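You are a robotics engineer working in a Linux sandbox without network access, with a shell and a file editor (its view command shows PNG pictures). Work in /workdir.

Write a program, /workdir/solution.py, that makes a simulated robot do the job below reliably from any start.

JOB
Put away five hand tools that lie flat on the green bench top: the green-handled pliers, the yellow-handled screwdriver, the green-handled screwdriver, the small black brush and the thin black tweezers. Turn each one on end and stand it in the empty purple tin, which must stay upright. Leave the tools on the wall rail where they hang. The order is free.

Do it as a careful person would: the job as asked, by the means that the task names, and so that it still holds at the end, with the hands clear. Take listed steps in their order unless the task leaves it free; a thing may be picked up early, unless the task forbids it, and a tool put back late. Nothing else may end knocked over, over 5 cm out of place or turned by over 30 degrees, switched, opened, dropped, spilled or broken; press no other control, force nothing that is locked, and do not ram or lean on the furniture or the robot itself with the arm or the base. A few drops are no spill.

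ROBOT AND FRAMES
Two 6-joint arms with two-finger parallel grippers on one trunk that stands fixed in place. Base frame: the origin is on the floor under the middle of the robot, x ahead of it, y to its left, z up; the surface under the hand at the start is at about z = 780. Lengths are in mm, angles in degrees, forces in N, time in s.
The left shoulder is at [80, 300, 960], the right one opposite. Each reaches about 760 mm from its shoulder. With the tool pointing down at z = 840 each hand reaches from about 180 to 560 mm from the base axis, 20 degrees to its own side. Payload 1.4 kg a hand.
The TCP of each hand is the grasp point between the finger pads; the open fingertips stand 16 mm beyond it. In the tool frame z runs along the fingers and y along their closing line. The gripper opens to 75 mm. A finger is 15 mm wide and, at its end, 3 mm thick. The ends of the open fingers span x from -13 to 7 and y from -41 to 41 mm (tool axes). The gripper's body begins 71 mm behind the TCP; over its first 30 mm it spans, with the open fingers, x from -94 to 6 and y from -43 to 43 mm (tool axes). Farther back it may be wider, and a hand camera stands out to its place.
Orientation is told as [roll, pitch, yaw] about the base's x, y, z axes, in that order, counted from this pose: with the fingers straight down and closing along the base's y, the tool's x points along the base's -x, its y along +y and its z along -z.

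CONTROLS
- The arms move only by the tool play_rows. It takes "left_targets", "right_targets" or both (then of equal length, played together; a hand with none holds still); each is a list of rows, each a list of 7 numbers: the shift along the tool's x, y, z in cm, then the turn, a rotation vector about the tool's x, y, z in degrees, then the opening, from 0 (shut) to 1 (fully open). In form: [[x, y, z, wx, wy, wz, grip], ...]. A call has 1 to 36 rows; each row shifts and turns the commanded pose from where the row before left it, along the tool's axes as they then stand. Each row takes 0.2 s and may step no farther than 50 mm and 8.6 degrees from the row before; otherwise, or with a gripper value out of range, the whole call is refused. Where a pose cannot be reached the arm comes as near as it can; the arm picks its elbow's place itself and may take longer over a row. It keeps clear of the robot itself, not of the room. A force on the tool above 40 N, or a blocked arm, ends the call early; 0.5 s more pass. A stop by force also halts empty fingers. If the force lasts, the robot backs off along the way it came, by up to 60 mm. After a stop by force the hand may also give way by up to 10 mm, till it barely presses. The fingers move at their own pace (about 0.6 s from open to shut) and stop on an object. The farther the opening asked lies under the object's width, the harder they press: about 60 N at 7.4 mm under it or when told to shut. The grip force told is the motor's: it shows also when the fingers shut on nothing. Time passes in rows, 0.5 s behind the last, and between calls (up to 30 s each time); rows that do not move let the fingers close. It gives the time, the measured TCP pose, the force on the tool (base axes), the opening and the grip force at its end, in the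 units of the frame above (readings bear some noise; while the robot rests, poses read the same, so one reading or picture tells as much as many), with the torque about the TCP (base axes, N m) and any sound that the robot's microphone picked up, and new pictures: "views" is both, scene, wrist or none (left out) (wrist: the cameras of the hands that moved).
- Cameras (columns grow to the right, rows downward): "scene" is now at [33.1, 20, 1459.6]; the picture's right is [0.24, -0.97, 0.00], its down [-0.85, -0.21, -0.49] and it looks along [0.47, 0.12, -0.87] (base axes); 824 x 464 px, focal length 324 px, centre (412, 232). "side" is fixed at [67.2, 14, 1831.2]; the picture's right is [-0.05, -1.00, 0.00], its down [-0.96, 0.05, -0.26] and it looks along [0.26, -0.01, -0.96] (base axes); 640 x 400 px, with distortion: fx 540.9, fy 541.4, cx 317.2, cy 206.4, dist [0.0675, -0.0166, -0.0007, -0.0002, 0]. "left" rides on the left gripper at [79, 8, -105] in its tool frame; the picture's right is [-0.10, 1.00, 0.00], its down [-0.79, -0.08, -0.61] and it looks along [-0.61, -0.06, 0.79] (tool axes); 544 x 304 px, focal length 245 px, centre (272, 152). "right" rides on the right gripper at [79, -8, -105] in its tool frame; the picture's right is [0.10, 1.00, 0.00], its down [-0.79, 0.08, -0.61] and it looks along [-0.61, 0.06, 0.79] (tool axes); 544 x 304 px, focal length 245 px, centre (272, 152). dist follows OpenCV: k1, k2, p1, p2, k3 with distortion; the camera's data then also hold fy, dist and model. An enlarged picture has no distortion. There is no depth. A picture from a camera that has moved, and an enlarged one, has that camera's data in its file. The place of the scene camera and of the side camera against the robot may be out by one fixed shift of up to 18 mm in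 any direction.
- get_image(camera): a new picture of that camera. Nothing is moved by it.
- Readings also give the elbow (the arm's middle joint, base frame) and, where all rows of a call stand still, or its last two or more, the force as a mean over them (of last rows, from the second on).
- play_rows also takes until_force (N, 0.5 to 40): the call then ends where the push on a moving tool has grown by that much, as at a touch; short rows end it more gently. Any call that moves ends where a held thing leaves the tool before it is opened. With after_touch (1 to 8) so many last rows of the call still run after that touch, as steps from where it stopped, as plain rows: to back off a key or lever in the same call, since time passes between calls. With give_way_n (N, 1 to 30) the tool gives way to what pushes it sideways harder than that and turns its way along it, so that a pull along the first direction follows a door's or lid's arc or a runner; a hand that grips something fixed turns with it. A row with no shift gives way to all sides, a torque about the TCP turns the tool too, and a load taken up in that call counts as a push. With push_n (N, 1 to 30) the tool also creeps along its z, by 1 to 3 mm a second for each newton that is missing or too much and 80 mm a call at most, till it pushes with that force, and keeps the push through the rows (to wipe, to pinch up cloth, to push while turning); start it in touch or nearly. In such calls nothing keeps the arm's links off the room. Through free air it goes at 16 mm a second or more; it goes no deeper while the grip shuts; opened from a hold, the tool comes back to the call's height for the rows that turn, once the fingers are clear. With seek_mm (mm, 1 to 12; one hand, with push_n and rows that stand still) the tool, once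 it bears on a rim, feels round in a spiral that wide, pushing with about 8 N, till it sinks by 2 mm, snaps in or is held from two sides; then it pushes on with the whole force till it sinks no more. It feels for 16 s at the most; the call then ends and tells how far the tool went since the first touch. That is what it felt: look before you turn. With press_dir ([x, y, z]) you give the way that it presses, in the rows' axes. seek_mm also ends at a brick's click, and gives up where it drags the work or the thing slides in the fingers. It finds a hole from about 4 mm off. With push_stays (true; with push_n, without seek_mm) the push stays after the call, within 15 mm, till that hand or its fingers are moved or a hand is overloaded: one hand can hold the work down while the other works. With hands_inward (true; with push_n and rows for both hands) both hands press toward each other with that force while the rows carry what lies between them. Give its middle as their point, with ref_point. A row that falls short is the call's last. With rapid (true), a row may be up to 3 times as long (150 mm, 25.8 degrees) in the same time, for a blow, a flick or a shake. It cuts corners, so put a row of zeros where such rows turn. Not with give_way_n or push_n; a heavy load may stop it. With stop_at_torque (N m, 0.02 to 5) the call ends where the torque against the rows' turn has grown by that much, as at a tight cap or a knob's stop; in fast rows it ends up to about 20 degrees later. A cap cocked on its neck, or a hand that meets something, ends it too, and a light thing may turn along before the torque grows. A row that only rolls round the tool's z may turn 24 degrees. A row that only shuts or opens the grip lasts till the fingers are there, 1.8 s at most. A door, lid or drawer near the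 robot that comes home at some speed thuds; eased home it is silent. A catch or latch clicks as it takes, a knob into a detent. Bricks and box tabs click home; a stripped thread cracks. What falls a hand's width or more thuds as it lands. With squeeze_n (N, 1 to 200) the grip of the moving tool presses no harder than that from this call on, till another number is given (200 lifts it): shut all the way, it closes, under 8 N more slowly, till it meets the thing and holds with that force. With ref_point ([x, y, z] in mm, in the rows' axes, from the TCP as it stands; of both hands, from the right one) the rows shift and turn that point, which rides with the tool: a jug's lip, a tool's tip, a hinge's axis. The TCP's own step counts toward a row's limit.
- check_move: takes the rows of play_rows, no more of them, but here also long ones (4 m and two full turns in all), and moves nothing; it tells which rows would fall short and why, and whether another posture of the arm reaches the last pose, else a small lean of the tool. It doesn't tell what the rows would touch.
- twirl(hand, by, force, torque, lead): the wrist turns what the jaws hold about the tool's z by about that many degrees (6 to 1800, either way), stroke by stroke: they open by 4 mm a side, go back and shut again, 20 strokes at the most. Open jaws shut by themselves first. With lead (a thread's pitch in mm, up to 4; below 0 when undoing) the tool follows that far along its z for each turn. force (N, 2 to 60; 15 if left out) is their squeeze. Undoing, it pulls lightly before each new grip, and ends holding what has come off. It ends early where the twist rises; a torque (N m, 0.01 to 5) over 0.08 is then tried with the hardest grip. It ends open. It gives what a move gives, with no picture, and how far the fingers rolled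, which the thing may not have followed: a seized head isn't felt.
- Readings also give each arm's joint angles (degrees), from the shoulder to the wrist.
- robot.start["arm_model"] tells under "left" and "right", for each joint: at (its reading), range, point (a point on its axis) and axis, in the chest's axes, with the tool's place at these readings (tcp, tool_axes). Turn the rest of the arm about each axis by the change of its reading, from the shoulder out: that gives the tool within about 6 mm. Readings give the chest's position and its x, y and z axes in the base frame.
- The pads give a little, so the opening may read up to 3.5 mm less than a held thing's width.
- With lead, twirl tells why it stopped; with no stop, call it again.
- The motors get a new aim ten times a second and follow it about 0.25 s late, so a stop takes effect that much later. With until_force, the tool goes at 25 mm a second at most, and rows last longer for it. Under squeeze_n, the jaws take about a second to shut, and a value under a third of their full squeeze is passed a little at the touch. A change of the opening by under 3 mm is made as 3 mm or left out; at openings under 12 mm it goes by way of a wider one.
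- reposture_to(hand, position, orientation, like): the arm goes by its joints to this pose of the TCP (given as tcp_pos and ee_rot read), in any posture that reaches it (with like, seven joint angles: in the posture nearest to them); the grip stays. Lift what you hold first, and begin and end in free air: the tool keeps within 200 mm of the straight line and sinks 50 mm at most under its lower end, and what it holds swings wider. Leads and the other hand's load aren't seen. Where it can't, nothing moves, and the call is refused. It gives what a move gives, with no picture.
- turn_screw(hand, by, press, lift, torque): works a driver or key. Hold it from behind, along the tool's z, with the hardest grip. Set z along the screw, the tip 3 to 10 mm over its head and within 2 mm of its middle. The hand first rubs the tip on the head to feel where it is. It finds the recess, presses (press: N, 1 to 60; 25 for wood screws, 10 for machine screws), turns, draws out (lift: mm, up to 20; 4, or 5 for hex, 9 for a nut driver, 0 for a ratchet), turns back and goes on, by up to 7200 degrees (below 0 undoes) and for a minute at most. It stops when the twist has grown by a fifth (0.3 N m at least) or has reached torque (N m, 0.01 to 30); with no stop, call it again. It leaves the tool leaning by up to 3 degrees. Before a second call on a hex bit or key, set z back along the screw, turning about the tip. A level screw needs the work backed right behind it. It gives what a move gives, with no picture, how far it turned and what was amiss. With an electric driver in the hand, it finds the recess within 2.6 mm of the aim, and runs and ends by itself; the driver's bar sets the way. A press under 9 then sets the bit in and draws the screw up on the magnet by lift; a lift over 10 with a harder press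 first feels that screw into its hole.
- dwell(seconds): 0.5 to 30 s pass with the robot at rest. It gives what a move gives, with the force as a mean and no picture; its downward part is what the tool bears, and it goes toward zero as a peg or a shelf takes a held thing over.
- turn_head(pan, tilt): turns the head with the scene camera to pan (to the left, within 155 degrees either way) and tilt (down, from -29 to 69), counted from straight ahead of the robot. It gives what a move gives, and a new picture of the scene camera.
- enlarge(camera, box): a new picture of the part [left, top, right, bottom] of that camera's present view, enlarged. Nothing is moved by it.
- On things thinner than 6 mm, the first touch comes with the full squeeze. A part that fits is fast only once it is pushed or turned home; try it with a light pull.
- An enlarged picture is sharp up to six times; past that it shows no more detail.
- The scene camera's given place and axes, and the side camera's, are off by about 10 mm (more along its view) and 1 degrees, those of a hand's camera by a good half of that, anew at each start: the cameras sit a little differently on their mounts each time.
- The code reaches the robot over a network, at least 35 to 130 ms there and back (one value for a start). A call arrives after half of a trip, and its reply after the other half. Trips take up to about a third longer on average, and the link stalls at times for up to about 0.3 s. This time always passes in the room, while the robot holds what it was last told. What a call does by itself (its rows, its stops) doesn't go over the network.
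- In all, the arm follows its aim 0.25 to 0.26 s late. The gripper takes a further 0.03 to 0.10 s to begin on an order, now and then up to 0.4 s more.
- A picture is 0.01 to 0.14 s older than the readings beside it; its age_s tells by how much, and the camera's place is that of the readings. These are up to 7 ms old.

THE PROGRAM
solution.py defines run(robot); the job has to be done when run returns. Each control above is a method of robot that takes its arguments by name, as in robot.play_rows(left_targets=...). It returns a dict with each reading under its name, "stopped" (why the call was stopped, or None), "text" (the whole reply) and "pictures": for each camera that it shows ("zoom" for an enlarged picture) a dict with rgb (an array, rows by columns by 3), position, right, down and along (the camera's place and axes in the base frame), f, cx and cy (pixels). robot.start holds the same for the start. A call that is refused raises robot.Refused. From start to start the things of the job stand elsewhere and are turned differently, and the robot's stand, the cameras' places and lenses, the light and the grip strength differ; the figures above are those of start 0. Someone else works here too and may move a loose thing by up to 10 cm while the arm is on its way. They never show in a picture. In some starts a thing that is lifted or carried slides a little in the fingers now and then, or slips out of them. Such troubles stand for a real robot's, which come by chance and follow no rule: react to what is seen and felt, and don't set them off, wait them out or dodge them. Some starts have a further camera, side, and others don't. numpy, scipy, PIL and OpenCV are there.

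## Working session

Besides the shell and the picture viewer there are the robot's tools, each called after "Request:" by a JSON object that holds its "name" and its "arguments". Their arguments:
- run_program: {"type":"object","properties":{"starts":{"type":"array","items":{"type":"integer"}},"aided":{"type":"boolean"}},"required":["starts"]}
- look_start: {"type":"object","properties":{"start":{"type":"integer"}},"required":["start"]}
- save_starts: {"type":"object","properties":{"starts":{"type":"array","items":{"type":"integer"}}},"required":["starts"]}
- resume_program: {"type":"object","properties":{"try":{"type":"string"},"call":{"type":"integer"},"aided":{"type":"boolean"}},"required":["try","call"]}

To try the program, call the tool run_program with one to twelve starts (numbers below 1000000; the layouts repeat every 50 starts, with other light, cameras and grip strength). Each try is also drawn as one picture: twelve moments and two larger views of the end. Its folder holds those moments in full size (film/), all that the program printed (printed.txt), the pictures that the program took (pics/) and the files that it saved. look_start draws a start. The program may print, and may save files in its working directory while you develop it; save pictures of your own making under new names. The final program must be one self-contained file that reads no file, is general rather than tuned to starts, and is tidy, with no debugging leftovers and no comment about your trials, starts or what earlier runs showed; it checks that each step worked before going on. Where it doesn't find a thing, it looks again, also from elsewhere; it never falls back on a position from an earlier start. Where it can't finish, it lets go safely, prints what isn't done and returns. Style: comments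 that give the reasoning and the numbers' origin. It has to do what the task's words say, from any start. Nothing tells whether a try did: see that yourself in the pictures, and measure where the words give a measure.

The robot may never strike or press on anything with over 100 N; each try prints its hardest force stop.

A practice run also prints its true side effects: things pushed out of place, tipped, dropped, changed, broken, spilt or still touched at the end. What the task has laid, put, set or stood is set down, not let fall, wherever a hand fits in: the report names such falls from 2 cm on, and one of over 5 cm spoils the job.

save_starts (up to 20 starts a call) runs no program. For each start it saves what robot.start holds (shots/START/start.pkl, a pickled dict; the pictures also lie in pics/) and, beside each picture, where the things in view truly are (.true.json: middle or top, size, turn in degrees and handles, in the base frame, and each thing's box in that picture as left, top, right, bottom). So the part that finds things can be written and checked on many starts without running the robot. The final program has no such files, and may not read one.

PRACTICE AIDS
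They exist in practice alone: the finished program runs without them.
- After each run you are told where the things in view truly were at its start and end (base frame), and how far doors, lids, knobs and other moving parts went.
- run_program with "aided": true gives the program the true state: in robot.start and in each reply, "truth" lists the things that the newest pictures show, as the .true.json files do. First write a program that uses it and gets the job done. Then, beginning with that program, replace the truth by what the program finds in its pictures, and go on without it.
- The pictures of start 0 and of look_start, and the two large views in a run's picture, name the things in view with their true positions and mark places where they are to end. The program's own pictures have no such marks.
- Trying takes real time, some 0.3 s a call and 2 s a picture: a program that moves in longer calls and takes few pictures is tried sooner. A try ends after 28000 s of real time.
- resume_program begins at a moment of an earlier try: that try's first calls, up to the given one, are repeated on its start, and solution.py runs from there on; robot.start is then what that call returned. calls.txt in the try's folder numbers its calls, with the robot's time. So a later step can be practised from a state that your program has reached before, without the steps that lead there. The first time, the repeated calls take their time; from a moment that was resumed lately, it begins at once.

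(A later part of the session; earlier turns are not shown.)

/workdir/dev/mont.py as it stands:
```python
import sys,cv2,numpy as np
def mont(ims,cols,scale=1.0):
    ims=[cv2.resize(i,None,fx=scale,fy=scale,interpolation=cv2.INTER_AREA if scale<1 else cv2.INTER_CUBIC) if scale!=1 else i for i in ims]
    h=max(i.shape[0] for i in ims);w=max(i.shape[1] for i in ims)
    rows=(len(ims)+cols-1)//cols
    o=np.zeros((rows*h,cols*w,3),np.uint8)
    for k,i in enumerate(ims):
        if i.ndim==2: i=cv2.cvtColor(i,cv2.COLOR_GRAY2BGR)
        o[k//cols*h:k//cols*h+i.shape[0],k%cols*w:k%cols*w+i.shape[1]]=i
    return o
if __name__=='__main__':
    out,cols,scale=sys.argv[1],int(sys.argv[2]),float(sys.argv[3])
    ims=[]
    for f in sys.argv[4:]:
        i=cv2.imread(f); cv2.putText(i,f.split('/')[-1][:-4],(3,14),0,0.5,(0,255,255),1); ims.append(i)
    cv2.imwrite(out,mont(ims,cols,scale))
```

Request:
{"name": "run_program", "arguments": {"starts": [3,6,9,11,12,13]}}

```text
start 3: the program ran to its end; ended at 465 s after 270 calls; force stops 0; side effects: none; picture: runs/013_start3/film.png
truly, at the start (base frame, mm): flat pliers middle [492.0, -187.0, 785.0], turned -180.0 degrees; tool tin middle [501.0, 123.0, 837.0], turned -7.0 degrees; anti-static brush middle [357.0, 1.0, 786.0], turned -112.0 degrees; cross-head screwdriver middle [450.0, -24.0, 789.0], turned -180.0 degrees; cross-head screwdriver middle [430.0, -204.0, 789.0], turned -180.0 degrees; tweezers middle [659.0, 268.0, 784.0], turned -39.0 degrees; supply board middle [430.0, 350.0, 789.0], turned -100.0 degrees; suspect fuse middle [371.0, 185.0, 785.0], turned -70.0 degrees; flat pliers moving half middle [463.0, -198.0, 785.0], turned to 0.0 degrees (shut 0.0, open 25.0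); foam swab middle [514.0, 248.0, 784.0], turned -80.0 degrees; hot air hose middle [572.0, -310.0, 795.0]; spare driver chuck middle [361.0, -495.0, 808.0], turned to -0.0 degrees (shut 0.0, open 360.0); spare driver direction slider middle [495.0, -471.0, 808.0], slid to 0.0 (shut 0.0, open 14.0); splicer battery middle [580.0, 400.0, 826.0], turned -90.0 degrees; label tape middle [630.0, -270.0, 789.0], turned 180.0 degrees; cooling fan module middle [480.0, 525.0, 794.0], turned -150.0 degrees
truly, at the end (base frame, mm): flat pliers middle [514.0, 134.0, 853.0], turned 152.0 degrees; tool tin middle [501.0, 124.0, 837.0], turned -8.0 degrees; anti-static brush middle [510.0, 119.0, 851.0], turned -63.0 degrees; cross-head screwdriver middle [488.0, 109.0, 861.0], turned 37.0 degrees; cross-head screwdriver middle [496.0, 127.0, 855.0], turned 88.0 degrees; tweezers middle [521.0, 115.0, 839.0], turned 66.0 degrees; spare driver chuck middle [361.0, -495.0, 808.0], turned to -0.0 degrees (shut 0.0, open 360.0); red test probe middle [350.0, 654.0, 785.0], turned -90.0 degrees; spare driver trigger middle [435.0, -546.0, 808.0], slid to -0.0 (shut 0.0, open 6.0); rubber foot middle [350.0, -685.0, 789.0], turned -80.0 degrees; black test probe middle [380.0, 654.0, 785.0], turned -90.0 degrees; rubber foot middle [355.0, -711.0, 789.0], turned -80.0 degrees; spare cordless driver middle [448.0, -556.0, 808.0], turned 177.0 degrees; rubber foot middle [359.0, -736.0, 789.0], turned -80.0 degrees; cooling fan rotor middle [490.0, 530.0, 796.0], turned to -0.0 degrees (shut 0.0, open 360.0); cooling fan module middle [480.0, 525.0, 794.0], turned -150.0 degrees
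truly, parts that move: flat pliers moving half turns from 0 (shut) to 25 (open) degrees: 0 at the start, 0 to 0.6 on the way, 0.6 at the end; spare driver chuck turns from 0 (shut) to 360 (open) degrees: -0 at the start, -0 to -0 on the way, -0 at the end; spare driver direction slider slides from 0 (shut) to 14 (open) mm: 0 at the start, 0 to 0 on the way, 0 at the end; hot air station power switch turns from -7 (shut) to 7 (open) degrees: -7 at the start, -7 to -7 on the way, -7 at the end; cooling fan rotor turns from 0 (shut) to 360 (open) degrees: -0 at the start, -0 to -0 on the way, -0 at the end; spare driver trigger slides from 0 (shut) to 6 (open) mm: -0 at the start, -0 to -0 on the way, -0 at the end; tweezers sprung leg turns from 0 (shut) to 4 (open) degrees: -0 at the start, -0 to 4.3 on the way, -0 at the end; hot air station heat dial turns from 0 (shut) to 120 (open) degrees: 0 at the start, 0 to 0 on the way, 0 at the end
pliR ok tweL lay tweR ok bruL ok greR ok yelR lay yelL ok | t 465 calls 270 cpu 45

start 6: the program ran to its end; ended at 686 s after 349 calls; force stops 0; side effects: none; picture: runs/013_start6/film.png
truly, at the start (base frame, mm): flat pliers middle [392.0, -287.0, 785.0], turned -180.0 degrees; tool tin middle [458.0, -32.0, 837.0], turned 89.0 degrees; anti-static brush middle [260.0, 35.0, 786.0], turned -7.0 degrees; cross-head screwdriver middle [350.0, -124.0, 789.0], turned -180.0 degrees; cross-head screwdriver middle [330.0, -304.0, 789.0], turned -180.0 degrees; tweezers middle [412.0, 58.0, 784.0], turned 2.0 degrees; splicer battery middle [480.0, 300.0, 826.0], turned -90.0 degrees; flat pliers moving half middle [363.0, -298.0, 785.0], turned to 0.0 degrees (shut 0.0, open 25.0); supply board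 middle [330.0, 250.0, 789.0], turned -100.0 degrees; hot air hose middle [472.0, -410.0, 795.0]; cooling fan module middle [380.0, 425.0, 794.0], turned -150.0 degrees; cooling fan rotor middle [390.0, 430.0, 796.0], turned to -0.0 degrees (shut 0.0, open 360.0); label tape middle [530.0, -370.0, 789.0], turned 180.0 degrees; hot air wand middle [585.0, -252.0, 834.0], turned 20.0 degrees; foam swab middle [414.0, 148.0, 784.0], turned -80.0 degrees; wand stand middle [578.0, -254.0, 812.0], turned 20.0 degrees
truly, at the end (base frame, mm): flat pliers middle [474.0, -24.0, 853.0], turned 155.0 degrees; tool tin middle [458.0, -33.0, 837.0], turned 91.0 degrees; anti-static brush middle [470.0, -34.0, 850.0], turned 133.0 degrees; cross-head screwdriver middle [455.0, -33.0, 858.0], turned 164.0 degrees; cross-head screwdriver middle [440.0, -24.0, 859.0], turned 127.0 degrees; tweezers middle [462.0, -42.0, 842.0], turned -46.0 degrees; spare driver chuck middle [261.0, -595.0, 808.0], turned to -0.0 degrees (shut 0.0, open 360.0); spare driver trigger middle [335.0, -646.0, 808.0], slid to -0.0 (shut 0.0, open 6.0); spare cordless driver middle [348.0, -656.0, 808.0], turned 177.0 degrees; spare driver direction slider middle [395.0, -571.0, 808.0], slid to 0.0 (shut 0.0, open 14.0); chassis board screw middle [379.0, 644.0, 822.0], slid to 0.0 (shut 0.0, open 5.0); black test probe middle [280.0, 554.0, 785.0], turned -90.0 degrees; red test probe middle [250.0, 554.0, 785.0], turned -90.0 degrees; cooling fan rotor middle [390.0, 430.0, 796.0], turned to -0.0 degrees (shut 0.0, open 360.0); open splicer chassis middle [420.0, 710.0, 813.0], turned -82.0 degrees; cooling fan module middle [380.0, 425.0, 794.0], turned -150.0 degrees
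truly, parts that move: flat pliers moving half turns from 0 (shut) to 25 (open) degrees: 0 at the start, 0 to 0.4 on the way, 0.4 at the end; cooling fan rotor turns from 0 (shut) to 360 (open) degrees: -0 at the start, -0 to -0 on the way, -0 at the end; spare driver direction slider slides from 0 (shut) to 14 (open) mm: 0 at the start, 0 to 0 on the way, 0 at the end; chassis board screw slides from 0 (shut) to 5 (open) mm: 0 at the start, 0 to 0 on the way, 0 at the end; spare driver chuck turns from 0 (shut) to 360 (open) degrees: -0 at the start, -0 to -0 on the way, -0 at the end; spare driver trigger slides from 0 (shut) to 6 (open) mm: -0 at the start, -0 to -0 on the way, -0 at the end; tweezers sprung leg turns from 0 (shut) to 4 (open) degrees: -0 at the start, -0 to 4.3 on the way, -0 at the end; hot air station power switch turns from -7 (shut) to 7 (open) degrees: -7 at the start, -7 to -7 on the way, -7 at the end
Looking again: the tweezers is not where it was.
Looking again: the tweezers cannot be found.
Looking again: the tweezers is not where it was.
Looking again: the right arm did not get there: stopped in row 6 (right hand): the held thing left the tool; the commanded pose is now the measured one.
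pliR ok tweR T:the tweezers is not where it was T:the tweezers cannot be found tweL T:the tweezers is not where it was tweL ok bruR T:the right arm did not get there: stopped in row 6 (right han bruR lay bruL ok greR ok yelR ok | t 686 calls 349 cpu 89

start 9: the program ran to its end; ended at 423 s after 247 calls; force stops 0; side effects: none; picture: runs/013_start9/film.png
truly, at the start (base frame, mm): flat pliers middle [442.0, -237.0, 785.0], turned -180.0 degrees; tool tin middle [473.0, 76.0, 837.0], turned 2.0 degrees; anti-static brush middle [329.0, -71.0, 786.0], turned -125.0 degrees; cross-head screwdriver middle [400.0, -74.0, 789.0], turned -180.0 degrees; cross-head screwdriver middle [380.0, -254.0, 789.0], turned -180.0 degrees; tweezers middle [627.0, 274.0, 784.0], turned -90.0 degrees; supply board middle [380.0, 300.0, 789.0], turned -100.0 degrees; flat pliers moving half middle [413.0, -248.0, 785.0], turned to 0.0 degrees (shut 0.0, open 25.0); splicer battery middle [530.0, 350.0, 826.0], turned -90.0 degrees; hot air hose middle [522.0, -360.0, 795.0]; foam swab middle [464.0, 198.0, 784.0], turned -80.0 degrees; cooling fan module middle [430.0, 475.0, 794.0], turned -150.0 degrees; suspect fuse middle [321.0, 135.0, 785.0], turned -70.0 degrees; label tape middle [580.0, -320.0, 789.0], turned 180.0 degrees; cooling fan rotor middle [440.0, 480.0, 796.0], turned to -0.0 degrees (shut 0.0, open 360.0); hot air wand middle [635.0, -202.0, 834.0], turned 20.0 degrees
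truly, at the end (base frame, mm): flat pliers middle [487.0, 86.0, 853.0], turned 162.0 degrees; tool tin middle [473.0, 74.0, 837.0], turned 4.0 degrees; anti-static brush middle [481.0, 78.0, 850.0], turned -27.0 degrees; cross-head screwdriver middle [470.0, 68.0, 860.0], turned 130.0 degrees; cross-head screwdriver middle [457.0, 80.0, 857.0], turned 173.0 degrees; tweezers middle [472.0, 58.0, 843.0], turned -25.0 degrees; spare driver chuck middle [311.0, -545.0, 808.0], turned to -0.0 degrees (shut 0.0, open 360.0); spare driver trigger middle [385.0, -596.0, 808.0], slid to -0.0 (shut 0.0, open 6.0); spare cordless driver middle [398.0, -606.0, 808.0], turned 177.0 degrees; red test probe middle [300.0, 604.0, 785.0], turned -90.0 degrees; black test probe middle [330.0, 604.0, 785.0], turned -90.0 degrees; spare driver direction slider middle [445.0, -521.0, 808.0], slid to 0.0 (shut 0.0, open 14.0); microscope power key middle [600.0, 591.0, 1009.0], slid to -0.0 (shut 0.0, open 3.0); rubber foot middle [300.0, -735.0, 789.0], turned -80.0 degrees; cooling fan rotor middle [440.0, 480.0, 796.0], turned to -0.0 degrees (shut 0.0, open 360.0); cooling fan module middle [430.0, 475.0, 794.0], turned -150.0 degrees
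truly, parts that move: flat pliers moving half turns from 0 (shut) to 25 (open) degrees: 0 at the start, 0 to 0.3 on the way, 0.2 at the end; cooling fan rotor turns from 0 (shut) to 360 (open) degrees: -0 at the start, -0 to -0 on the way, -0 at the end; spare driver trigger slides from 0 (shut) to 6 (open) mm: -0 at the start, -0 to -0 on the way, -0 at the end; hot air station heat dial turns from 0 (shut) to 120 (open) degrees: 0 at the start, 0 to 0 on the way, 0 at the end; microscope power key slides from 0 (shut) to 3 (open) mm: -0 at the start, -0 to -0 on the way, -0 at the end; spare driver chuck turns from 0 (shut) to 360 (open) degrees: -0 at the start, -0 to -0 on the way, -0 at the end; spare driver direction slider slides from 0 (shut) to 14 (open) mm: 0 at the start, 0 to 0 on the way, 0 at the end; tweezers sprung leg turns from 0 (shut) to 4 (open) degrees: -0 at the start, -0 to 4.3 on the way, -0 at the end
pliR ok tweL ok bruL ok greR ok yelR lay yelR ok | t 423 calls 247 cpu 44

start 11: the program ran to its end; ended at 476 s after 281 calls; force stops 0; side effects: none; picture: runs/013_start11/film.png
truly, at the start (base frame, mm): flat pliers middle [392.0, -237.0, 785.0], turned -180.0 degrees; tool tin middle [473.0, 62.0, 837.0], turned 176.0 degrees; anti-static brush middle [270.0, 38.0, 786.0], turned 112.0 degrees; cross-head screwdriver middle [350.0, -74.0, 789.0], turned -180.0 degrees; cross-head screwdriver middle [330.0, -254.0, 789.0], turned -180.0 degrees; tweezers middle [526.0, 282.0, 784.0], turned 8.0 degrees; supply board middle [330.0, 300.0, 789.0], turned -100.0 degrees; splicer battery middle [480.0, 350.0, 826.0], turned -90.0 degrees; flat pliers moving half middle [363.0, -248.0, 785.0], turned to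 0.0 degrees (shut 0.0, open 25.0); hot air hose middle [472.0, -360.0, 795.0]; foam swab middle [414.0, 198.0, 784.0], turned -80.0 degrees; label tape middle [530.0, -320.0, 789.0], turned 180.0 degrees; tweezers sprung leg middle [526.0, 288.0, 784.0], turned to -0.0 degrees (shut 0.0, open 4.0); cooling fan module middle [380.0, 475.0, 794.0], turned -150.0 degrees; hot air wand middle [585.0, -202.0, 834.0], turned 20.0 degrees; cooling fan rotor middle [390.0, 480.0, 796.0], turned to -0.0 degrees (shut 0.0, open 360.0)
truly, at the end (base frame, mm): flat pliers middle [494.0, 64.0, 854.0], turned 140.0 degrees; tool tin middle [471.0, 58.0, 837.0], turned -177.0 degrees; anti-static brush middle [470.0, 33.0, 854.0], turned -70.0 degrees; cross-head screwdriver middle [475.0, 61.0, 863.0], turned -166.0 degrees; cross-head screwdriver middle [459.0, 69.0, 857.0], turned 162.0 degrees; tweezers middle [488.0, 47.0, 842.0], turned 81.0 degrees; microscope power key middle [550.0, 591.0, 1009.0], slid to -0.0 (shut 0.0, open 3.0); spare driver chuck middle [261.0, -545.0, 808.0], turned to -0.0 degrees (shut 0.0, open 360.0); spare driver trigger middle [335.0, -596.0, 808.0], slid to -0.0 (shut 0.0, open 6.0); spare cordless driver middle [348.0, -606.0, 808.0], turned 177.0 degrees; spare driver direction slider middle [395.0, -521.0, 808.0], slid to 0.0 (shut 0.0, open 14.0); black test probe middle [280.0, 604.0, 785.0], turned -90.0 degrees; red test probe middle [250.0, 604.0, 785.0], turned -90.0 degrees; cooling fan rotor middle [390.0, 480.0, 796.0], turned to -0.0 degrees (shut 0.0, open 360.0); cooling fan module middle [380.0, 475.0, 794.0], turned -150.0 degrees; rubber foot middle [250.0, -735.0, 789.0], turned -80.0 degrees
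truly, parts that move: flat pliers moving half turns from 0 (shut) to 25 (open) degrees: 0 at the start, 0 to 5.1 on the way, 4.9 at the end; tweezers sprung leg turns from 0 (shut) to 4 (open) degrees: -0 at the start, -0 to 4.3 on the way, -0 at the end; cooling fan rotor turns from 0 (shut) to 360 (open) degrees: -0 at the start, -0 to -0 on the way, -0 at the end; spare driver direction slider slides from 0 (shut) to 14 (open) mm: 0 at the start, 0 to 0 on the way, 0 at the end; microscope power key slides from 0 (shut) to 3 (open) mm: -0 at the start, -0 to -0 on the way, -0 at the end; hot air station heat dial turns from 0 (shut) to 120 (open) degrees: 0 at the start, 0 to 0 on the way, 0 at the end; spare driver chuck turns from 0 (shut) to 360 (open) degrees: -0 at the start, -0 to -0 on the way, -0 at the end; hot air station air dial turns from 0 (shut) to 90 (open) degrees: 0 at the start, 0 to 0 on the way, 0 at the end
pliR ok tweL lay tweR ok bruL ok greR ok yelR ok | t 476 calls 281 cpu 49

start 12: the program ran to its end; ended at 460 s after 257 calls; force stops 0; side effects: none; picture: runs/013_start12/film.png
truly, at the start (base frame, mm): flat pliers middle [392.0, -237.0, 785.0], turned -180.0 degrees; tool tin middle [470.0, 50.0, 837.0], turned -180.0 degrees; anti-static brush middle [242.0, -54.0, 786.0], turned -68.0 degrees; cross-head screwdriver middle [350.0, -74.0, 789.0], turned -180.0 degrees; cross-head screwdriver middle [330.0, -254.0, 789.0], turned -180.0 degrees; tweezers middle [519.0, 247.0, 784.0], turned -121.0 degrees; splicer battery middle [480.0, 350.0, 826.0], turned -90.0 degrees; supply board middle [330.0, 300.0, 789.0], turned -100.0 degrees; flat pliers moving half middle [363.0, -248.0, 785.0],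 turned to 0.0 degrees (shut 0.0, open 25.0); hot air hose middle [472.0, -360.0, 795.0]; foam swab middle [414.0, 198.0, 784.0], turned -80.0 degrees; label tape middle [530.0, -320.0, 789.0], turned 180.0 degrees; tweezers sprung leg middle [523.0, 245.0, 784.0], turned to -0.0 degrees (shut 0.0, open 4.0); hot air wand middle [585.0, -202.0, 834.0], turned 20.0 degrees; cooling fan module middle [380.0, 475.0, 794.0], turned -150.0 degrees; cooling fan rotor middle [390.0, 480.0, 796.0], turned to -0.0 degrees (shut 0.0, open 360.0)
truly, at the end (base frame, mm): flat pliers middle [492.0, 56.0, 854.0], turned 143.0 degrees; tool tin middle [470.0, 50.0, 837.0], turned 180.0 degrees; anti-static brush middle [467.0, 56.0, 851.0], turned 75.0 degrees; cross-head screwdriver middle [476.0, 43.0, 859.0], turned 157.0 degrees; cross-head screwdriver middle [453.0, 57.0, 858.0], turned 139.0 degrees; tweezers middle [488.0, 42.0, 842.0], turned 26.0 degrees; microscope power key middle [550.0, 591.0, 1009.0], slid to -0.0 (shut 0.0, open 3.0); spare driver chuck middle [261.0, -545.0, 808.0], turned to -0.0 degrees (shut 0.0, open 360.0); spare driver trigger middle [335.0, -596.0, 808.0], slid to -0.0 (shut 0.0, open 6.0); spare cordless driver middle [348.0, -606.0, 808.0], turned 177.0 degrees; spare driver direction slider middle [395.0, -521.0, 808.0], slid to 0.0 (shut 0.0, open 14.0); black test probe middle [280.0, 604.0, 785.0], turned -90.0 degrees; red test probe middle [250.0, 604.0, 785.0], turned -90.0 degrees; cooling fan rotor middle [390.0, 480.0, 796.0], turned to -0.0 degrees (shut 0.0, open 360.0); cooling fan module middle [380.0, 475.0, 794.0], turned -150.0 degrees; rubber foot middle [250.0, -735.0, 789.0], turned -80.0 degrees
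truly, parts that move: flat pliers moving half turns from 0 (shut) to 25 (open) degrees: 0 at the start, 0 to 0 on the way, 0 at the end; tweezers sprung leg turns from 0 (shut) to 4 (open) degrees: -0 at the start, -0 to 4.3 on the way, 0 at the end; cooling fan rotor turns from 0 (shut) to 360 (open) degrees: -0 at the start, -0 to -0 on the way, -0 at the end; spare driver direction slider slides from 0 (shut) to 14 (open) mm: 0 at the start, 0 to 0 on the way, 0 at the end; hot air station power switch turns from -7 (shut) to 7 (open) degrees: -7 at the start, -7 to -7 on the way, -7 at the end; hot air station heat dial turns from 0 (shut) to 120 (open) degrees: 0 at the start, 0 to 0 on the way, 0 at the end; spare driver chuck turns from 0 (shut) to 360 (open) degrees: -0 at the start, -0 to -0 on the way, -0 at the end; hot air station air dial turns from 0 (shut) to 90 (open) degrees: 0 at the start, 0 to 0 on the way, 0 at the end
Looking again: the tweezers is not where it was.
pliR ok tweL T:the tweezers is not where it was tweL lay tweR ok bruR ok greR ok yelR ok | t 460 calls 257 cpu 45

start 13: the program ran to its end; ended at 462 s after 272 calls; force stops 0; side effects: none; picture: runs/013_start13/film.png
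truly, at the start (base frame, mm): flat pliers middle [442.0, -237.0, 785.0], turned -180.0 degrees; tool tin middle [538.0, 40.0, 837.0], turned -172.0 degrees; anti-static brush middle [320.0, -62.0, 786.0], turned -73.0 degrees; cross-head screwdriver middle [400.0, -74.0, 789.0], turned -180.0 degrees; cross-head screwdriver middle [380.0, -254.0, 789.0], turned -180.0 degrees; tweezers middle [623.0, 217.0, 784.0], turned -13.0 degrees; supply board middle [380.0, 300.0, 789.0], turned -100.0 degrees; flat pliers moving half middle [413.0, -248.0, 785.0], turned to 0.0 degrees (shut 0.0, open 25.0); splicer battery middle [530.0, 350.0, 826.0], turned -90.0 degrees; hot air hose middle [522.0, -360.0, 795.0]; foam swab middle [464.0, 198.0, 784.0], turned -80.0 degrees; cooling fan module middle [430.0, 475.0, 794.0], turned -150.0 degrees; suspect fuse middle [321.0, 135.0, 785.0], turned -70.0 degrees; label tape middle [580.0, -320.0, 789.0], turned 180.0 degrees; cooling fan rotor middle [440.0, 480.0, 796.0], turned to -0.0 degrees (shut 0.0, open 360.0); spare driver direction slider middle [445.0, -521.0, 808.0], slid to 0.0 (shut 0.0, open 14.0)
truly, at the end (base frame, mm): flat pliers middle [551.0, 50.0, 853.0], turned 158.0 degrees; tool tin middle [539.0, 40.0, 837.0], turned -171.0 degrees; anti-static brush middle [525.0, 49.0, 852.0], turned -94.0 degrees; cross-head screwdriver middle [546.0, 25.0, 861.0], turned 126.0 degrees; cross-head screwdriver middle [540.0, 40.0, 856.0], turned 125.0 degrees; tweezers middle [550.0, 47.0, 838.0], turned 127.0 degrees; spare driver chuck middle [311.0, -545.0, 808.0], turned to -0.0 degrees (shut 0.0, open 360.0); spare driver trigger middle [385.0, -596.0, 808.0], slid to -0.0 (shut 0.0, open 6.0);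 spare cordless driver middle [398.0, -606.0, 808.0], turned 177.0 degrees; red test probe middle [300.0, 604.0, 785.0], turned -90.0 degrees; black test probe middle [330.0, 604.0, 785.0], turned -90.0 degrees; microscope power key middle [600.0, 591.0, 1009.0], slid to -0.0 (shut 0.0, open 3.0); spare driver direction slider middle [445.0, -521.0, 808.0], slid to 0.0 (shut 0.0, open 14.0); rubber foot middle [300.0, -735.0, 789.0], turned -80.0 degrees; cooling fan rotor middle [440.0, 480.0, 796.0], turned to -0.0 degrees (shut 0.0, open 360.0); cooling fan module middle [430.0, 475.0, 794.0], turned -150.0 degrees
truly, parts that move: flat pliers moving half turns from 0 (shut) to 25 (open) degrees: 0 at the start, 0 to 0 on the way, -0 at the end; cooling fan rotor turns from 0 (shut) to 360 (open) degrees: -0 at the start, -0 to -0 on the way, -0 at the end; spare driver direction slider slides from 0 (shut) to 14 (open) mm: 0 at the start, 0 to 0 on the way, 0 at the end; spare driver chuck turns from 0 (shut) to 360 (open) degrees: -0 at the start, -0 to -0 on the way, -0 at the end; spare driver trigger slides from 0 (shut) to 6 (open) mm: -0 at the start, -0 to -0 on the way, -0 at the end; microscope power key slides from 0 (shut) to 3 (open) mm: -0 at the start, -0 to -0 on the way, -0 at the end; tweezers sprung leg turns from 0 (shut) to 4 (open) degrees: -0 at the start, -0 to 4.2 on the way, -0 at the end; hot air station power switch turns from -7 (shut) to 7 (open) degrees: -7 at the start, -7 to -7 on the way, -7 at the end
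Looking again: the yellow-handled screwdriver hangs so that it cannot be put in.
pliR ok tweL lay tweL ok bruR ok greR ok yelR T:the yellow-handled screwdriver hangs so that it cannot be pu lay yelR ok | t 462 calls 272 cpu 45
```

```bash
cd /workdir; sed -n 1,200p runs/013_start6/log.txt | grep -v creep | cut -c1-200; ls runs/013_start6
```

```text
    4 c2   TEXT 
   76 c38   no match left
   76 c38   no match right
   76 c38   no match right
   76 c38 survey [-1.1 16.5 -5.4 -0.  -0.2 -1.1] cpu 7
   76 c39   tin [449.5 -39.1]
   76 c39   search pliers [ 367.2 -291.   269.8] 0.95
   76 c39   search green-ha [ 316.5 -309.1  268.6] 0.96
   76 c39   search yellow-h [ 339.5 -129.8  269.6] 0.99
   76 c39   search brush [251.2  30.5 352.4] 0.90
   76 c39   search tweezers [ 630.5 -113.7   17.3] 0.58
   76 c39 PUT pliers [ 367.2 -291.   269.8]
   76 c39  take ('pliers', 'right', 28, 1, 10, 0)
   99 c43   sight [ 365.  -289.5  269. ] moved [-2.2  1.5 -0.8] like 0.99
  103 c47   sight [ 364.3 -288.7  268.2] moved [-0.7  0.8 -0.8] like 0.99
  112 c54   lifted, width 16.8
  118 c58   tally [1117.2  158.3]
  118 c58   examined: foot moved [ 8.5 -1.8  0.5] turn [-0.4  0.6  2.3] foot [ 449.8 -163.3  832.9] q [  9.2   4.8 127.  -11.6  49.7 -21. ]
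  118 c59   tin [447.4 -39.6]
  121 c61   tin [447.4 -39.6]
  132 c70   lowered: left -1.3 az 54 [-6  0] foot [-4.4 -5.7 11. ] [0.5, 0.4, 1.4]
  137 c73  stood
  142 c76   tin [447.4 -39.6]
  142 c76   search pliers [ 300.7 -310.8  102.9] 0.35
  142 c76   search tweezers [464.  287.7  81. ] 0.35
  142 c76 PUT tweezers None
  179 c90   search tweezers [400.   55.4 182.2] 0.88
  179 c90   search tweezers [571.7  77.    2.7] 0.37
  179 c90   search tweezers [400.1  50.5 184.9] 0.87
  179 c90   search tweezers [587.3  75.1 537.4] 0.22
  179 c90   search tweezers [ 501.2 -279.8  285.6] 0.57
  179 c90   search tweezers [ 672.4 -281.1   22.9] 0.35
  179 c90   fetch 4.5 ('tweezers', 'right', 107, 1, -30, 10) (390, -120, 270)
  179 c90  take ('tweezers', 'right', 107, 1, -30, 10)
  195 c94   no match right
  195 c94   sight [399.9  57.1 179.4] moved [-0.1  1.7 -2.8] like 0.16
  195 c94   TROUBLE in take the tweezers is not where it was
  203 c98   tin [447.4 -39.6]
  203 c98   search pliers [ 300.7 -310.8  100. ] 0.35
  203 c98   search tweezers [463.2 273.1  85.2] 0.36
  203 c98 PUT tweezers None
  239 c112   search tweezers [746.5 211.7 277.9] 0.93
  239 c112   search tweezers [571.9  75.5   1.7] 0.36
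  239 c112   search tweezers [399.   50.2 184.9] 0.87
  239 c112   search tweezers [618.   72.5 179.4] 0.19
  239 c112   search tweezers [ 511.3 -314.5  286.2] 0.80
  239 c112   search tweezers [ 692.7 -373.9  356.3] 0.63
  279 c126   search tweezers [ 598.3 -127.9  211.6] 0.44
  279 c126   search tweezers [ 617.4 -115.   201.5] 0.47
  279 c126   search tweezers [ 633.3 -137.1  409.4] 0.30
  279 c126   search tweezers [406.   52.6 362.4] 0.67
  279 c126   search tweezers [ 618.5 -115.7  200. ] 0.57
  279 c126   search tweezers [621.9  26.7 253.1] 0.33
  279 c126   TROUBLE in put_away the tweezers cannot be found
  279 c127   tin [447.2 -39.6]
  279 c127   search pliers [ 300.7 -306.9  100.2] 0.33
  279 c127   search tweezers [464.  293.8 436.8] 0.28
  279 c127 PUT tweezers None
  321 c141   search tweezers [400.   56.2 180.2] 0.83
  321 c141   search tweezers [580.   74.9 361.9] 0.39
  321 c141   search tweezers [399.   51.4 185.6] 0.86
  321 c141   search tweezers [ 516.3 -305.2  301.3] 0.28
  321 c141   search tweezers [ 507.9 -308.3  284.6] 0.79
  321 c141   search tweezers [ 510.3 -283.2  301.4] 0.26
  321 c141   fetch 5.5 ('tweezers', 'left', 107, 1, -30, 10) (360, 120, 240)
  321 c141  take ('tweezers', 'left', 107, 1, -30, 10)
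  336 c145   no match left
  336 c145   sight [368.5  57.6 182.6] moved [-30.6   6.2  -2.9] like 0.23
  336 c145   TROUBLE in take the tweezers is not where it was
  344 c148   tin [447.4 -39.6]
  344 c148   search pliers [ 300.7 -310.8  102.9] 0.35
  344 c148   search tweezers [466.  293.7 439. ] 0.30
  344 c148 PUT tweezers None
  380 c162   search tweezers [399.   58.2 178.9] 0.83
  380 c162   search tweezers [571.8  75.7   2.4] 0.37
  380 c162   search tweezers [399.1  50.4 185.4] 0.85
  380 c162   search tweezers [621.   71.6 359.4] 0.17
  380 c162   search tweezers [ 499.6 -280.4  289. ] 0.58
  380 c162   search tweezers [ 674.2 -280.1   22.8] 0.34
  380 c162   fetch 7.4 ('tweezers', 'right', 80, 1, -30, 20) (270, -120, 120)
  380 c162  take ('tweezers', 'left', 13, 1, 0, 30)
  395 c166   no match left
  395 c166   sight [400.   51.2 185.6] moved [0.9 0.8 0.2] like 0.86
  399 c170   sight [399.8  53.5 181.3] moved [-0.2  2.3 -4.3] like 0.92
  408 c177   lifted, width 0.9
  417 c180   tally [310.1 187.6]
  417 c180   examined: foot moved [ 8.5 -7.8 -4.2] turn [0.  4.8 0.6] foot [371.8  33.9 916.5] q [ 29.1 -10.2 133.6 -17.3  60.4  -9.7]
  417 c181   tin [447.4 -39.5]
  421 c183   tin [447.4 -39.5]
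  434 c193   lowered: left -1.9 az -61 [-18   0] foot [-10.5  16.5  11.2] [0.6, -1.2, 2.3]
  438 c196  stood
  444 c199   tin [447.4 -39.5]
  444 c199   search tweezers [465.  291.7 441.1] 0.32
  444 c199 PUT brush [249.9  30.7 351.9]
  444 c199  take ('brush', 'right', 108, -1, 0, 0)
  453 c203   sight [249.7  29.2 351.9] moved [-0.2 -1.5  0. ] like 0.95
  457 c207   sight [251.9  28.3 351. ] moved [ 2.1 -0.9 -0.9] like 0.83
  467 c214   STOP stopped in row 6 (right hand): the held thing left the tool; the commanded pose is now the measured one
  467 c214   TEXT stopped in row 6 (right hand): the held thing left the tool; the commanded pose is now the measured one
  467 c214   TROUBLE in take the right arm did not get there: stopped in row 6 (right hand): the held thing left the tool; the commanded pose is now the measured one
  474 c218   tin [446.5 -40.6]
  474 c218   search tweezers [683.3 302.8 381. ] 0.01
  474 c218 PUT brush [252.5  25.7 351.3]
  474 c218   fetch 1.7 ('brush', 'right', 80, -1, 10, 0) (330, 30, 60)
  474 c218  take ('brush', 'right', 80, -1, 10, 0)
  486 c222   sight [251.7  25.4 352. ] moved [-0.8 -0.3  0.8] like 0.79
  491 c226   sight [250.7  25.4 351.5] moved [-1.  -0.1 -0.5] like 0.72
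  497 c231   lifted, width 11.0
  497 c231  lay (330, 30, 60)
  519 c242   tin [446.5 -40.5]
  519 c242   search tweezers [135.4 -57.1 327. ] 0.00
  519 c242 PUT brush [328.5  27.4  60. ]
  519 c242  take ('brush', 'left', 20, 1, 20, -10)
  529 c246   sight [330.3  29.   60. ] moved [1.8 1.6 0. ] like 0.99
  533 c250   sight [330.2  28.1  60. ] moved [-0.1 -0.8 -0. ] like 1.00
  540 c255   lifted, width 11.0
  546 c258   tally [769.6 392.6]
  546 c258   examined: foot moved [ 1.3 -3.8 -7.7] turn [ 0.3  2.1 -1.2] foot [362.6  38.9 912.7] q [ 32.9  -2.8 106.9  23.5  68.  -17.6]
  546 c259   tin [446.8 -40.1]
  548 c261   tin [446.8 -40.1]
  559 c269   lowered: left -2.7 az -61 [-20   0] foot [-10.4  21.2   2.5] [0.7, 0.2, 0.5]
  563 c272  stood
  568 c275   tin [446.6 -40.1]
  568 c275   search brush [633.5  11.  286.5] 0.01
  568 c275 PUT green-handled screwdriver [ 312.8 -308.5  268.8]
  568 c275  take ('green-ha', 'right', 24, 1, 10, 0)
  578 c279   sight [ 312.4 -307.4  268.9] moved [-0.4  1.1  0. ] like 0.99
  582 c283   sight [ 312.  -307.2  268.5] moved [-0.4  0.2 -0.4] like 0.91
  591 c290   lifted, width 16.8
  598 c293    rest x2 [ 0.   0.1  0.   0.  -0.2  0. ] q [ 21.6 -11.4 138.9 -11.6  59.9 -13.6]
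  598 c295   tally [362.  218.5]
  598 c295   examined: foot moved [ 1.6  0.9 -0.7] turn [-0.3  0.3  0.3] foot [ 359.1 -122.3  829.5] q [ 21.6 -11.4 138.9 -11.6  59.9 -13.6]
  598 c296   tin [447. -40.]
  605 c298   tin [447. -40.]
  615 c306   lowered: left 3.1 az 54 [-22   8] foot [-16.8 -10.3   7.8] [-0.3, 1.0, 2.3]
  620 c309  stood
  625 c312   tin [446.8 -40.1]
  625 c312   search green-ha [ 336.3 -130.3  269.8] 0.30
  625 c312 PUT yellow-handled screwdriver [ 336.5 -129.7  268.9]
  625 c312  take ('yellow-h', 'right', 24, 1, 20, 20)
  637 c316   sight [ 336.5 -129.7  269.3] moved [0.  0.  0.4] like 0.98
  641 c320   sight [ 336.3 -129.7  269.1] moved [-0.2  0.  -0.2] like 0.93
  648 c325   lifted, width 15.7
  656 c329   tally [562.6 262.9]
  656 c329   examined: foot moved [ 4.3  3.  -0.6] turn [-0.3  0.   0.5] foot [ 363.3 -120.1  832.5] q [ 23.7  -8.9 127.7   7.4  64.5 -17.6]
  656 c330   tin [446.2 -40.2]
  663 c332   tin [446.2 -40.2]
  676 c343   lowered: left 2.4 az 54 [-22  -8] foot [ -7.5 -19.7   7.3] [-1.0, 0.7, 3.7]
  680 c346  stood
  686 c349   tin [446.4 -42.1]
  686 c349   search pliers [ 300.  -358.3  166.5] 0.05
  686 c349   search green-ha [ 260.  -372.   176.4] 0.03
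  686 c349   search yellow-h [ 160. -480.    0.] 0.00
  686 c349   search brush [631.5 -61.7  81.2] 0.04
  686 c349   search tweezers [141.9 -50.5 315.4] 0.00
calls.txt
d01_tin.jpg
d02_sight_plier.jpg
d03_sight_plier.jpg
d04_hand_plier.jpg
d05_wrist.jpg
d06_tin.jpg
d07_tin.jpg
d08_mouth.jpg
d09_tin.jpg
d10_sight_tweez.jpg
d11_tin.jpg
d12_tin.jpg
d13_sight_tweez.jpg
d14_tin.jpg
d15_sight_tweez.jpg
d16_sight_tweez.jpg
d17_hand_tweez.jpg
d18_tin.jpg
d19_tin.jpg
d20_mouth.jpg
d21_tin.jpg
d22_sight_brush.jpg
d23_sight_brush.jpg
d24_tin.jpg
d25_sight_brush.jpg
d26_sight_brush.jpg
d27_tin.jpg
d28_sight_brush.jpg
d29_sight_brush.jpg
d30_hand_brush.jpg
d31_tin.jpg
d32_tin.jpg
d33_mouth.jpg
d34_tin.jpg
d35_sight_green.jpg
d36_sight_green.jpg
d37_hand_green.jpg
d38_wrist.jpg
d39_tin.jpg
d40_tin.jpg
d41_mouth.jpg
d42_tin.jpg
d43_sight_yello.jpg
d44_sight_yello.jpg
d45_hand_yello.jpg
d46_wrist.jpg
d47_tin.jpg
d48_tin.jpg
d49_mouth.jpg
d50_tin.jpg
film
film.png
log.txt
pics
printed.txt
solution.py
```

```bash
cd /workdir; grep -v creep runs/013_start12/log.txt | cut -c1-200 | sed -n 12,50p; echo; grep -v creep runs/013_start13/log.txt | cut -c1-200 | tail -42; grep -h "rest x" runs/013_*/log.txt | cut -c1-150
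```

```text
  105 c47   sight [ 363.1 -237.4  268.6] moved [-0.  -0.4 -0.8] like 0.96
  115 c54   lifted, width 16.8
  121 c58   tally [959.  104.8]
  121 c58   examined: foot moved [5.2 2.1 3.4] turn [-0.3  0.8  1.9] foot [375.5 -39.3 833.9] q [ 31.7   2.  132.  -18.7  63.9 -10.4]
  121 c59   tin [456.   47.1]
  124 c61   tin [456.   47.1]
  142 c74   lowered: left 6.1 az 61 [-6  0] foot [ 2.5 -0.6 15.5] [1.8, 1.1, -2.9]
  146 c77  stood
  154 c81   tin [456.1  47. ]
  154 c81   search pliers [ 299.2 -257.6  103. ] 0.40
  154 c81 PUT tweezers [508.  242.3 238.5]
  154 c81   fetch 2.4 ('tweezers', 'left', 80, -1, 0, 0) (330, 120, 240)
  154 c81  take ('tweezers', 'left', 80, -1, 0, 0)
  166 c85   no match left
  166 c85   sight [525.4 266.8 234.2] moved [17.4 24.5 -4.2] like 0.21
  166 c85   TROUBLE in take the tweezers is not where it was
  174 c88   tin [456.1  47. ]
  174 c88   search pliers [ 328.3 -255.    77.4] 0.40
  174 c88 PUT tweezers [508.  242.3 238.5]
  174 c88   fetch 4.1 ('tweezers', 'left', 40, 1, -10, -10) (360, 210, 180)
  174 c88  take ('tweezers', 'left', 40, 1, -10, -10)
  185 c92   sight [509.3 241.5 239.9] moved [ 1.3 -0.8  1.4] like 0.59
  190 c96   sight [510.3 242.1 239.1] moved [ 1.   0.6 -0.8] like 0.94
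  200 c103   lifted, width 1.3
  200 c103  lay (360, 210, 180)
  218 c114   tin [457.4  46. ]
  218 c114   search pliers [ 327.8 -255.9   77.8] 0.40
  218 c114 PUT tweezers [360.  212.8 181. ]
  218 c114  take ('tweezers', 'right', 107, -1, 10, -20)
  230 c118   sight [356. 211. 180.] moved [-4.  -1.8 -1. ] like 0.99
  235 c122   sight [356.  210.6 180.4] moved [ 0.  -0.4  0.4] like 1.00
  245 c129   lifted, width 1.2
  255 c133   tally [432.9 149. ]
  255 c133   examined: foot moved [-4.1 -2.7 -3.8] turn [-0.2  1.1 -1.5] foot [367.8 -36.8 832.7] q [ 32.    1.  135.3 -22.   63.6  -9.5]
  255 c134   tin [458.4  47.8]
  263 c136   tin [458.5  47.6]
  274 c144   lowered: left -0.7 az 61 [-18   0] foot [ -8.3 -17.2   7.6] [-0.4, -0.3, 1.7]
  278 c147  stood
  284 c150   tin [458.5  47.6]

  298 c170 PUT green-handled screwdriver [ 369.3 -256.   270. ]
  298 c170  take ('green-ha', 'right', 24, 1, 10, 0)
  308 c174   sight [ 370.4 -253.8  270.4] moved [1.1 2.2 0.4] like 0.98
  312 c178   sight [ 369.6 -253.4  270.5] moved [-0.8  0.4  0.1] like 0.93
  319 c183   lifted, width 16.5
  325 c187   tally [498.1 208.5]
  325 c187   examined: foot moved [ 0.   4.4 -1.1] turn [-0.   1.2 -0. ] foot [399.9 -44.6 831.5] q [ 29.2   4.7 124.3 -13.   64.4 -13.3]
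  325 c188   tin [527.1  36.5]
  330 c190   tin [527.1  36.5]
  341 c198   lowered: left 0.2 az 56 [-22   8] foot [-18.6 -13.    5.1] [-5.0, -3.0, 0.2]
  345 c201  stood
  351 c204   tin [527.2  36.5]
  351 c204   search green-ha [390.6 -76.9 269.9] 0.28
  351 c204 PUT yellow-handled screwdriver [390.2 -76.7 269.5]
  351 c204  take ('yellow-h', 'right', 24, 1, 20, 10)
  363 c208   sight [393.3 -74.1 270.3] moved [3.  2.6 0.8] like 0.98
  367 c212   sight [393.8 -74.1 270.8] moved [0.6 0.  0.5] like 0.97
  374 c217   lifted, width 16.2
  381 c221   tally [628.5 257.1]
  381 c221   examined: foot moved [11.5  7.7 -5. ] turn [-0.3  5.4  1.9] foot [ 496.8 -118.4  833. ] q [ 18.7  11.8 107.5   4.2  74.9 -11.6]
  381 c222   tin [529.   38.4]
  381 c222   TROUBLE in stand the yellow-handled screwdriver hangs so that it cannot be put in
  381 c222  lay (330, -90, 270)
  400 c231   tin [529.   38.2]
  400 c231   search green-ha [333.4 -88.5 272.3] 0.37
  400 c231 PUT yellow-handled screwdriver [335.5 -88.5 270.4]
  400 c231  take ('yellow-h', 'right', 24, 1, 10, 0)
  410 c235   sight [335.9 -87.4 270.4] moved [ 0.4  1.1 -0. ] like 1.00
  415 c239   sight [336.6 -88.3 270. ] moved [ 0.8 -0.9 -0.4] like 0.99
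  424 c246   lifted, width 15.7
  431 c250   tally [539.1 232.7]
  431 c250   examined: foot moved [-2.9  5.7  1.4] turn [ 0.2 -0.  -1. ] foot [398.2 -42.8 836. ] q [ 29.6   4.2 124.6 -12.7  65.3 -13.2]
  431 c251   tin [528.9  38.5]
  435 c253   tin [528.9  38.5]
  452 c266   lowered: left 4.0 az 56 [-22  -8] foot [  2.2 -20.8  15.4] [-3.2, -1.1, -2.9]
  456 c269  stood
  462 c272   tin [530.4  38.1]
  462 c272   search pliers [ 425.  -302.6  168.5] 0.08
  462 c272   search green-ha [535.5 293.8 307.2] 0.04
  462 c272   search yellow-h [ 160. -480.    0.] 0.00
  462 c272   search brush [559.7 369.  239.8] 0.00
  462 c272   search tweezers [ 456.5 -326.   271.9] 0.19
  159 c80    rest x2 [ 0.   0.1 -0.3  0.1  0.   0. ] q [  8.9  66.8  29.4  51.5  96.9 -38.2]
  165 c85    rest x2 [0.  0.  0.5 0.  0.  0. ] q [  8.5  68.9  38.3  39.9  97.2 -37.1]
  598 c293    rest x2 [ 0.   0.1  0.   0.  -0.2  0. ] q [ 21.6 -11.4 138.9 -11.6  59.9 -13.6]
```

```bash
cd /workdir; R=runs/013_start6; python3 dev/mont.py v/a.png 2 1.4 $R/d10_sight_tweez.jpg $R/d13_sight_tweez.jpg $R/d15_sight_tweez.jpg $R/d16_sight_tweez.jpg $(ls runs/013_start12/d*_sight_tweez.jpg | head -2); grep -n "dwell\|get_image" runs/013_start12/calls.txt | sed -n 14,24p | cut -c1-200
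```

```text
43:43 100.8 s get_image
46:46 105.3 s dwell
47:47 105.4 s get_image
56:56 121.0 s dwell
58:58 121.2 s get_image
84:84 166.1 s dwell
85:85 166.2 s get_image
91:91 184.6 s dwell
92:92 184.7 s get_image
95:95 190.0 s dwell
96:96 190.1 s get_image
```

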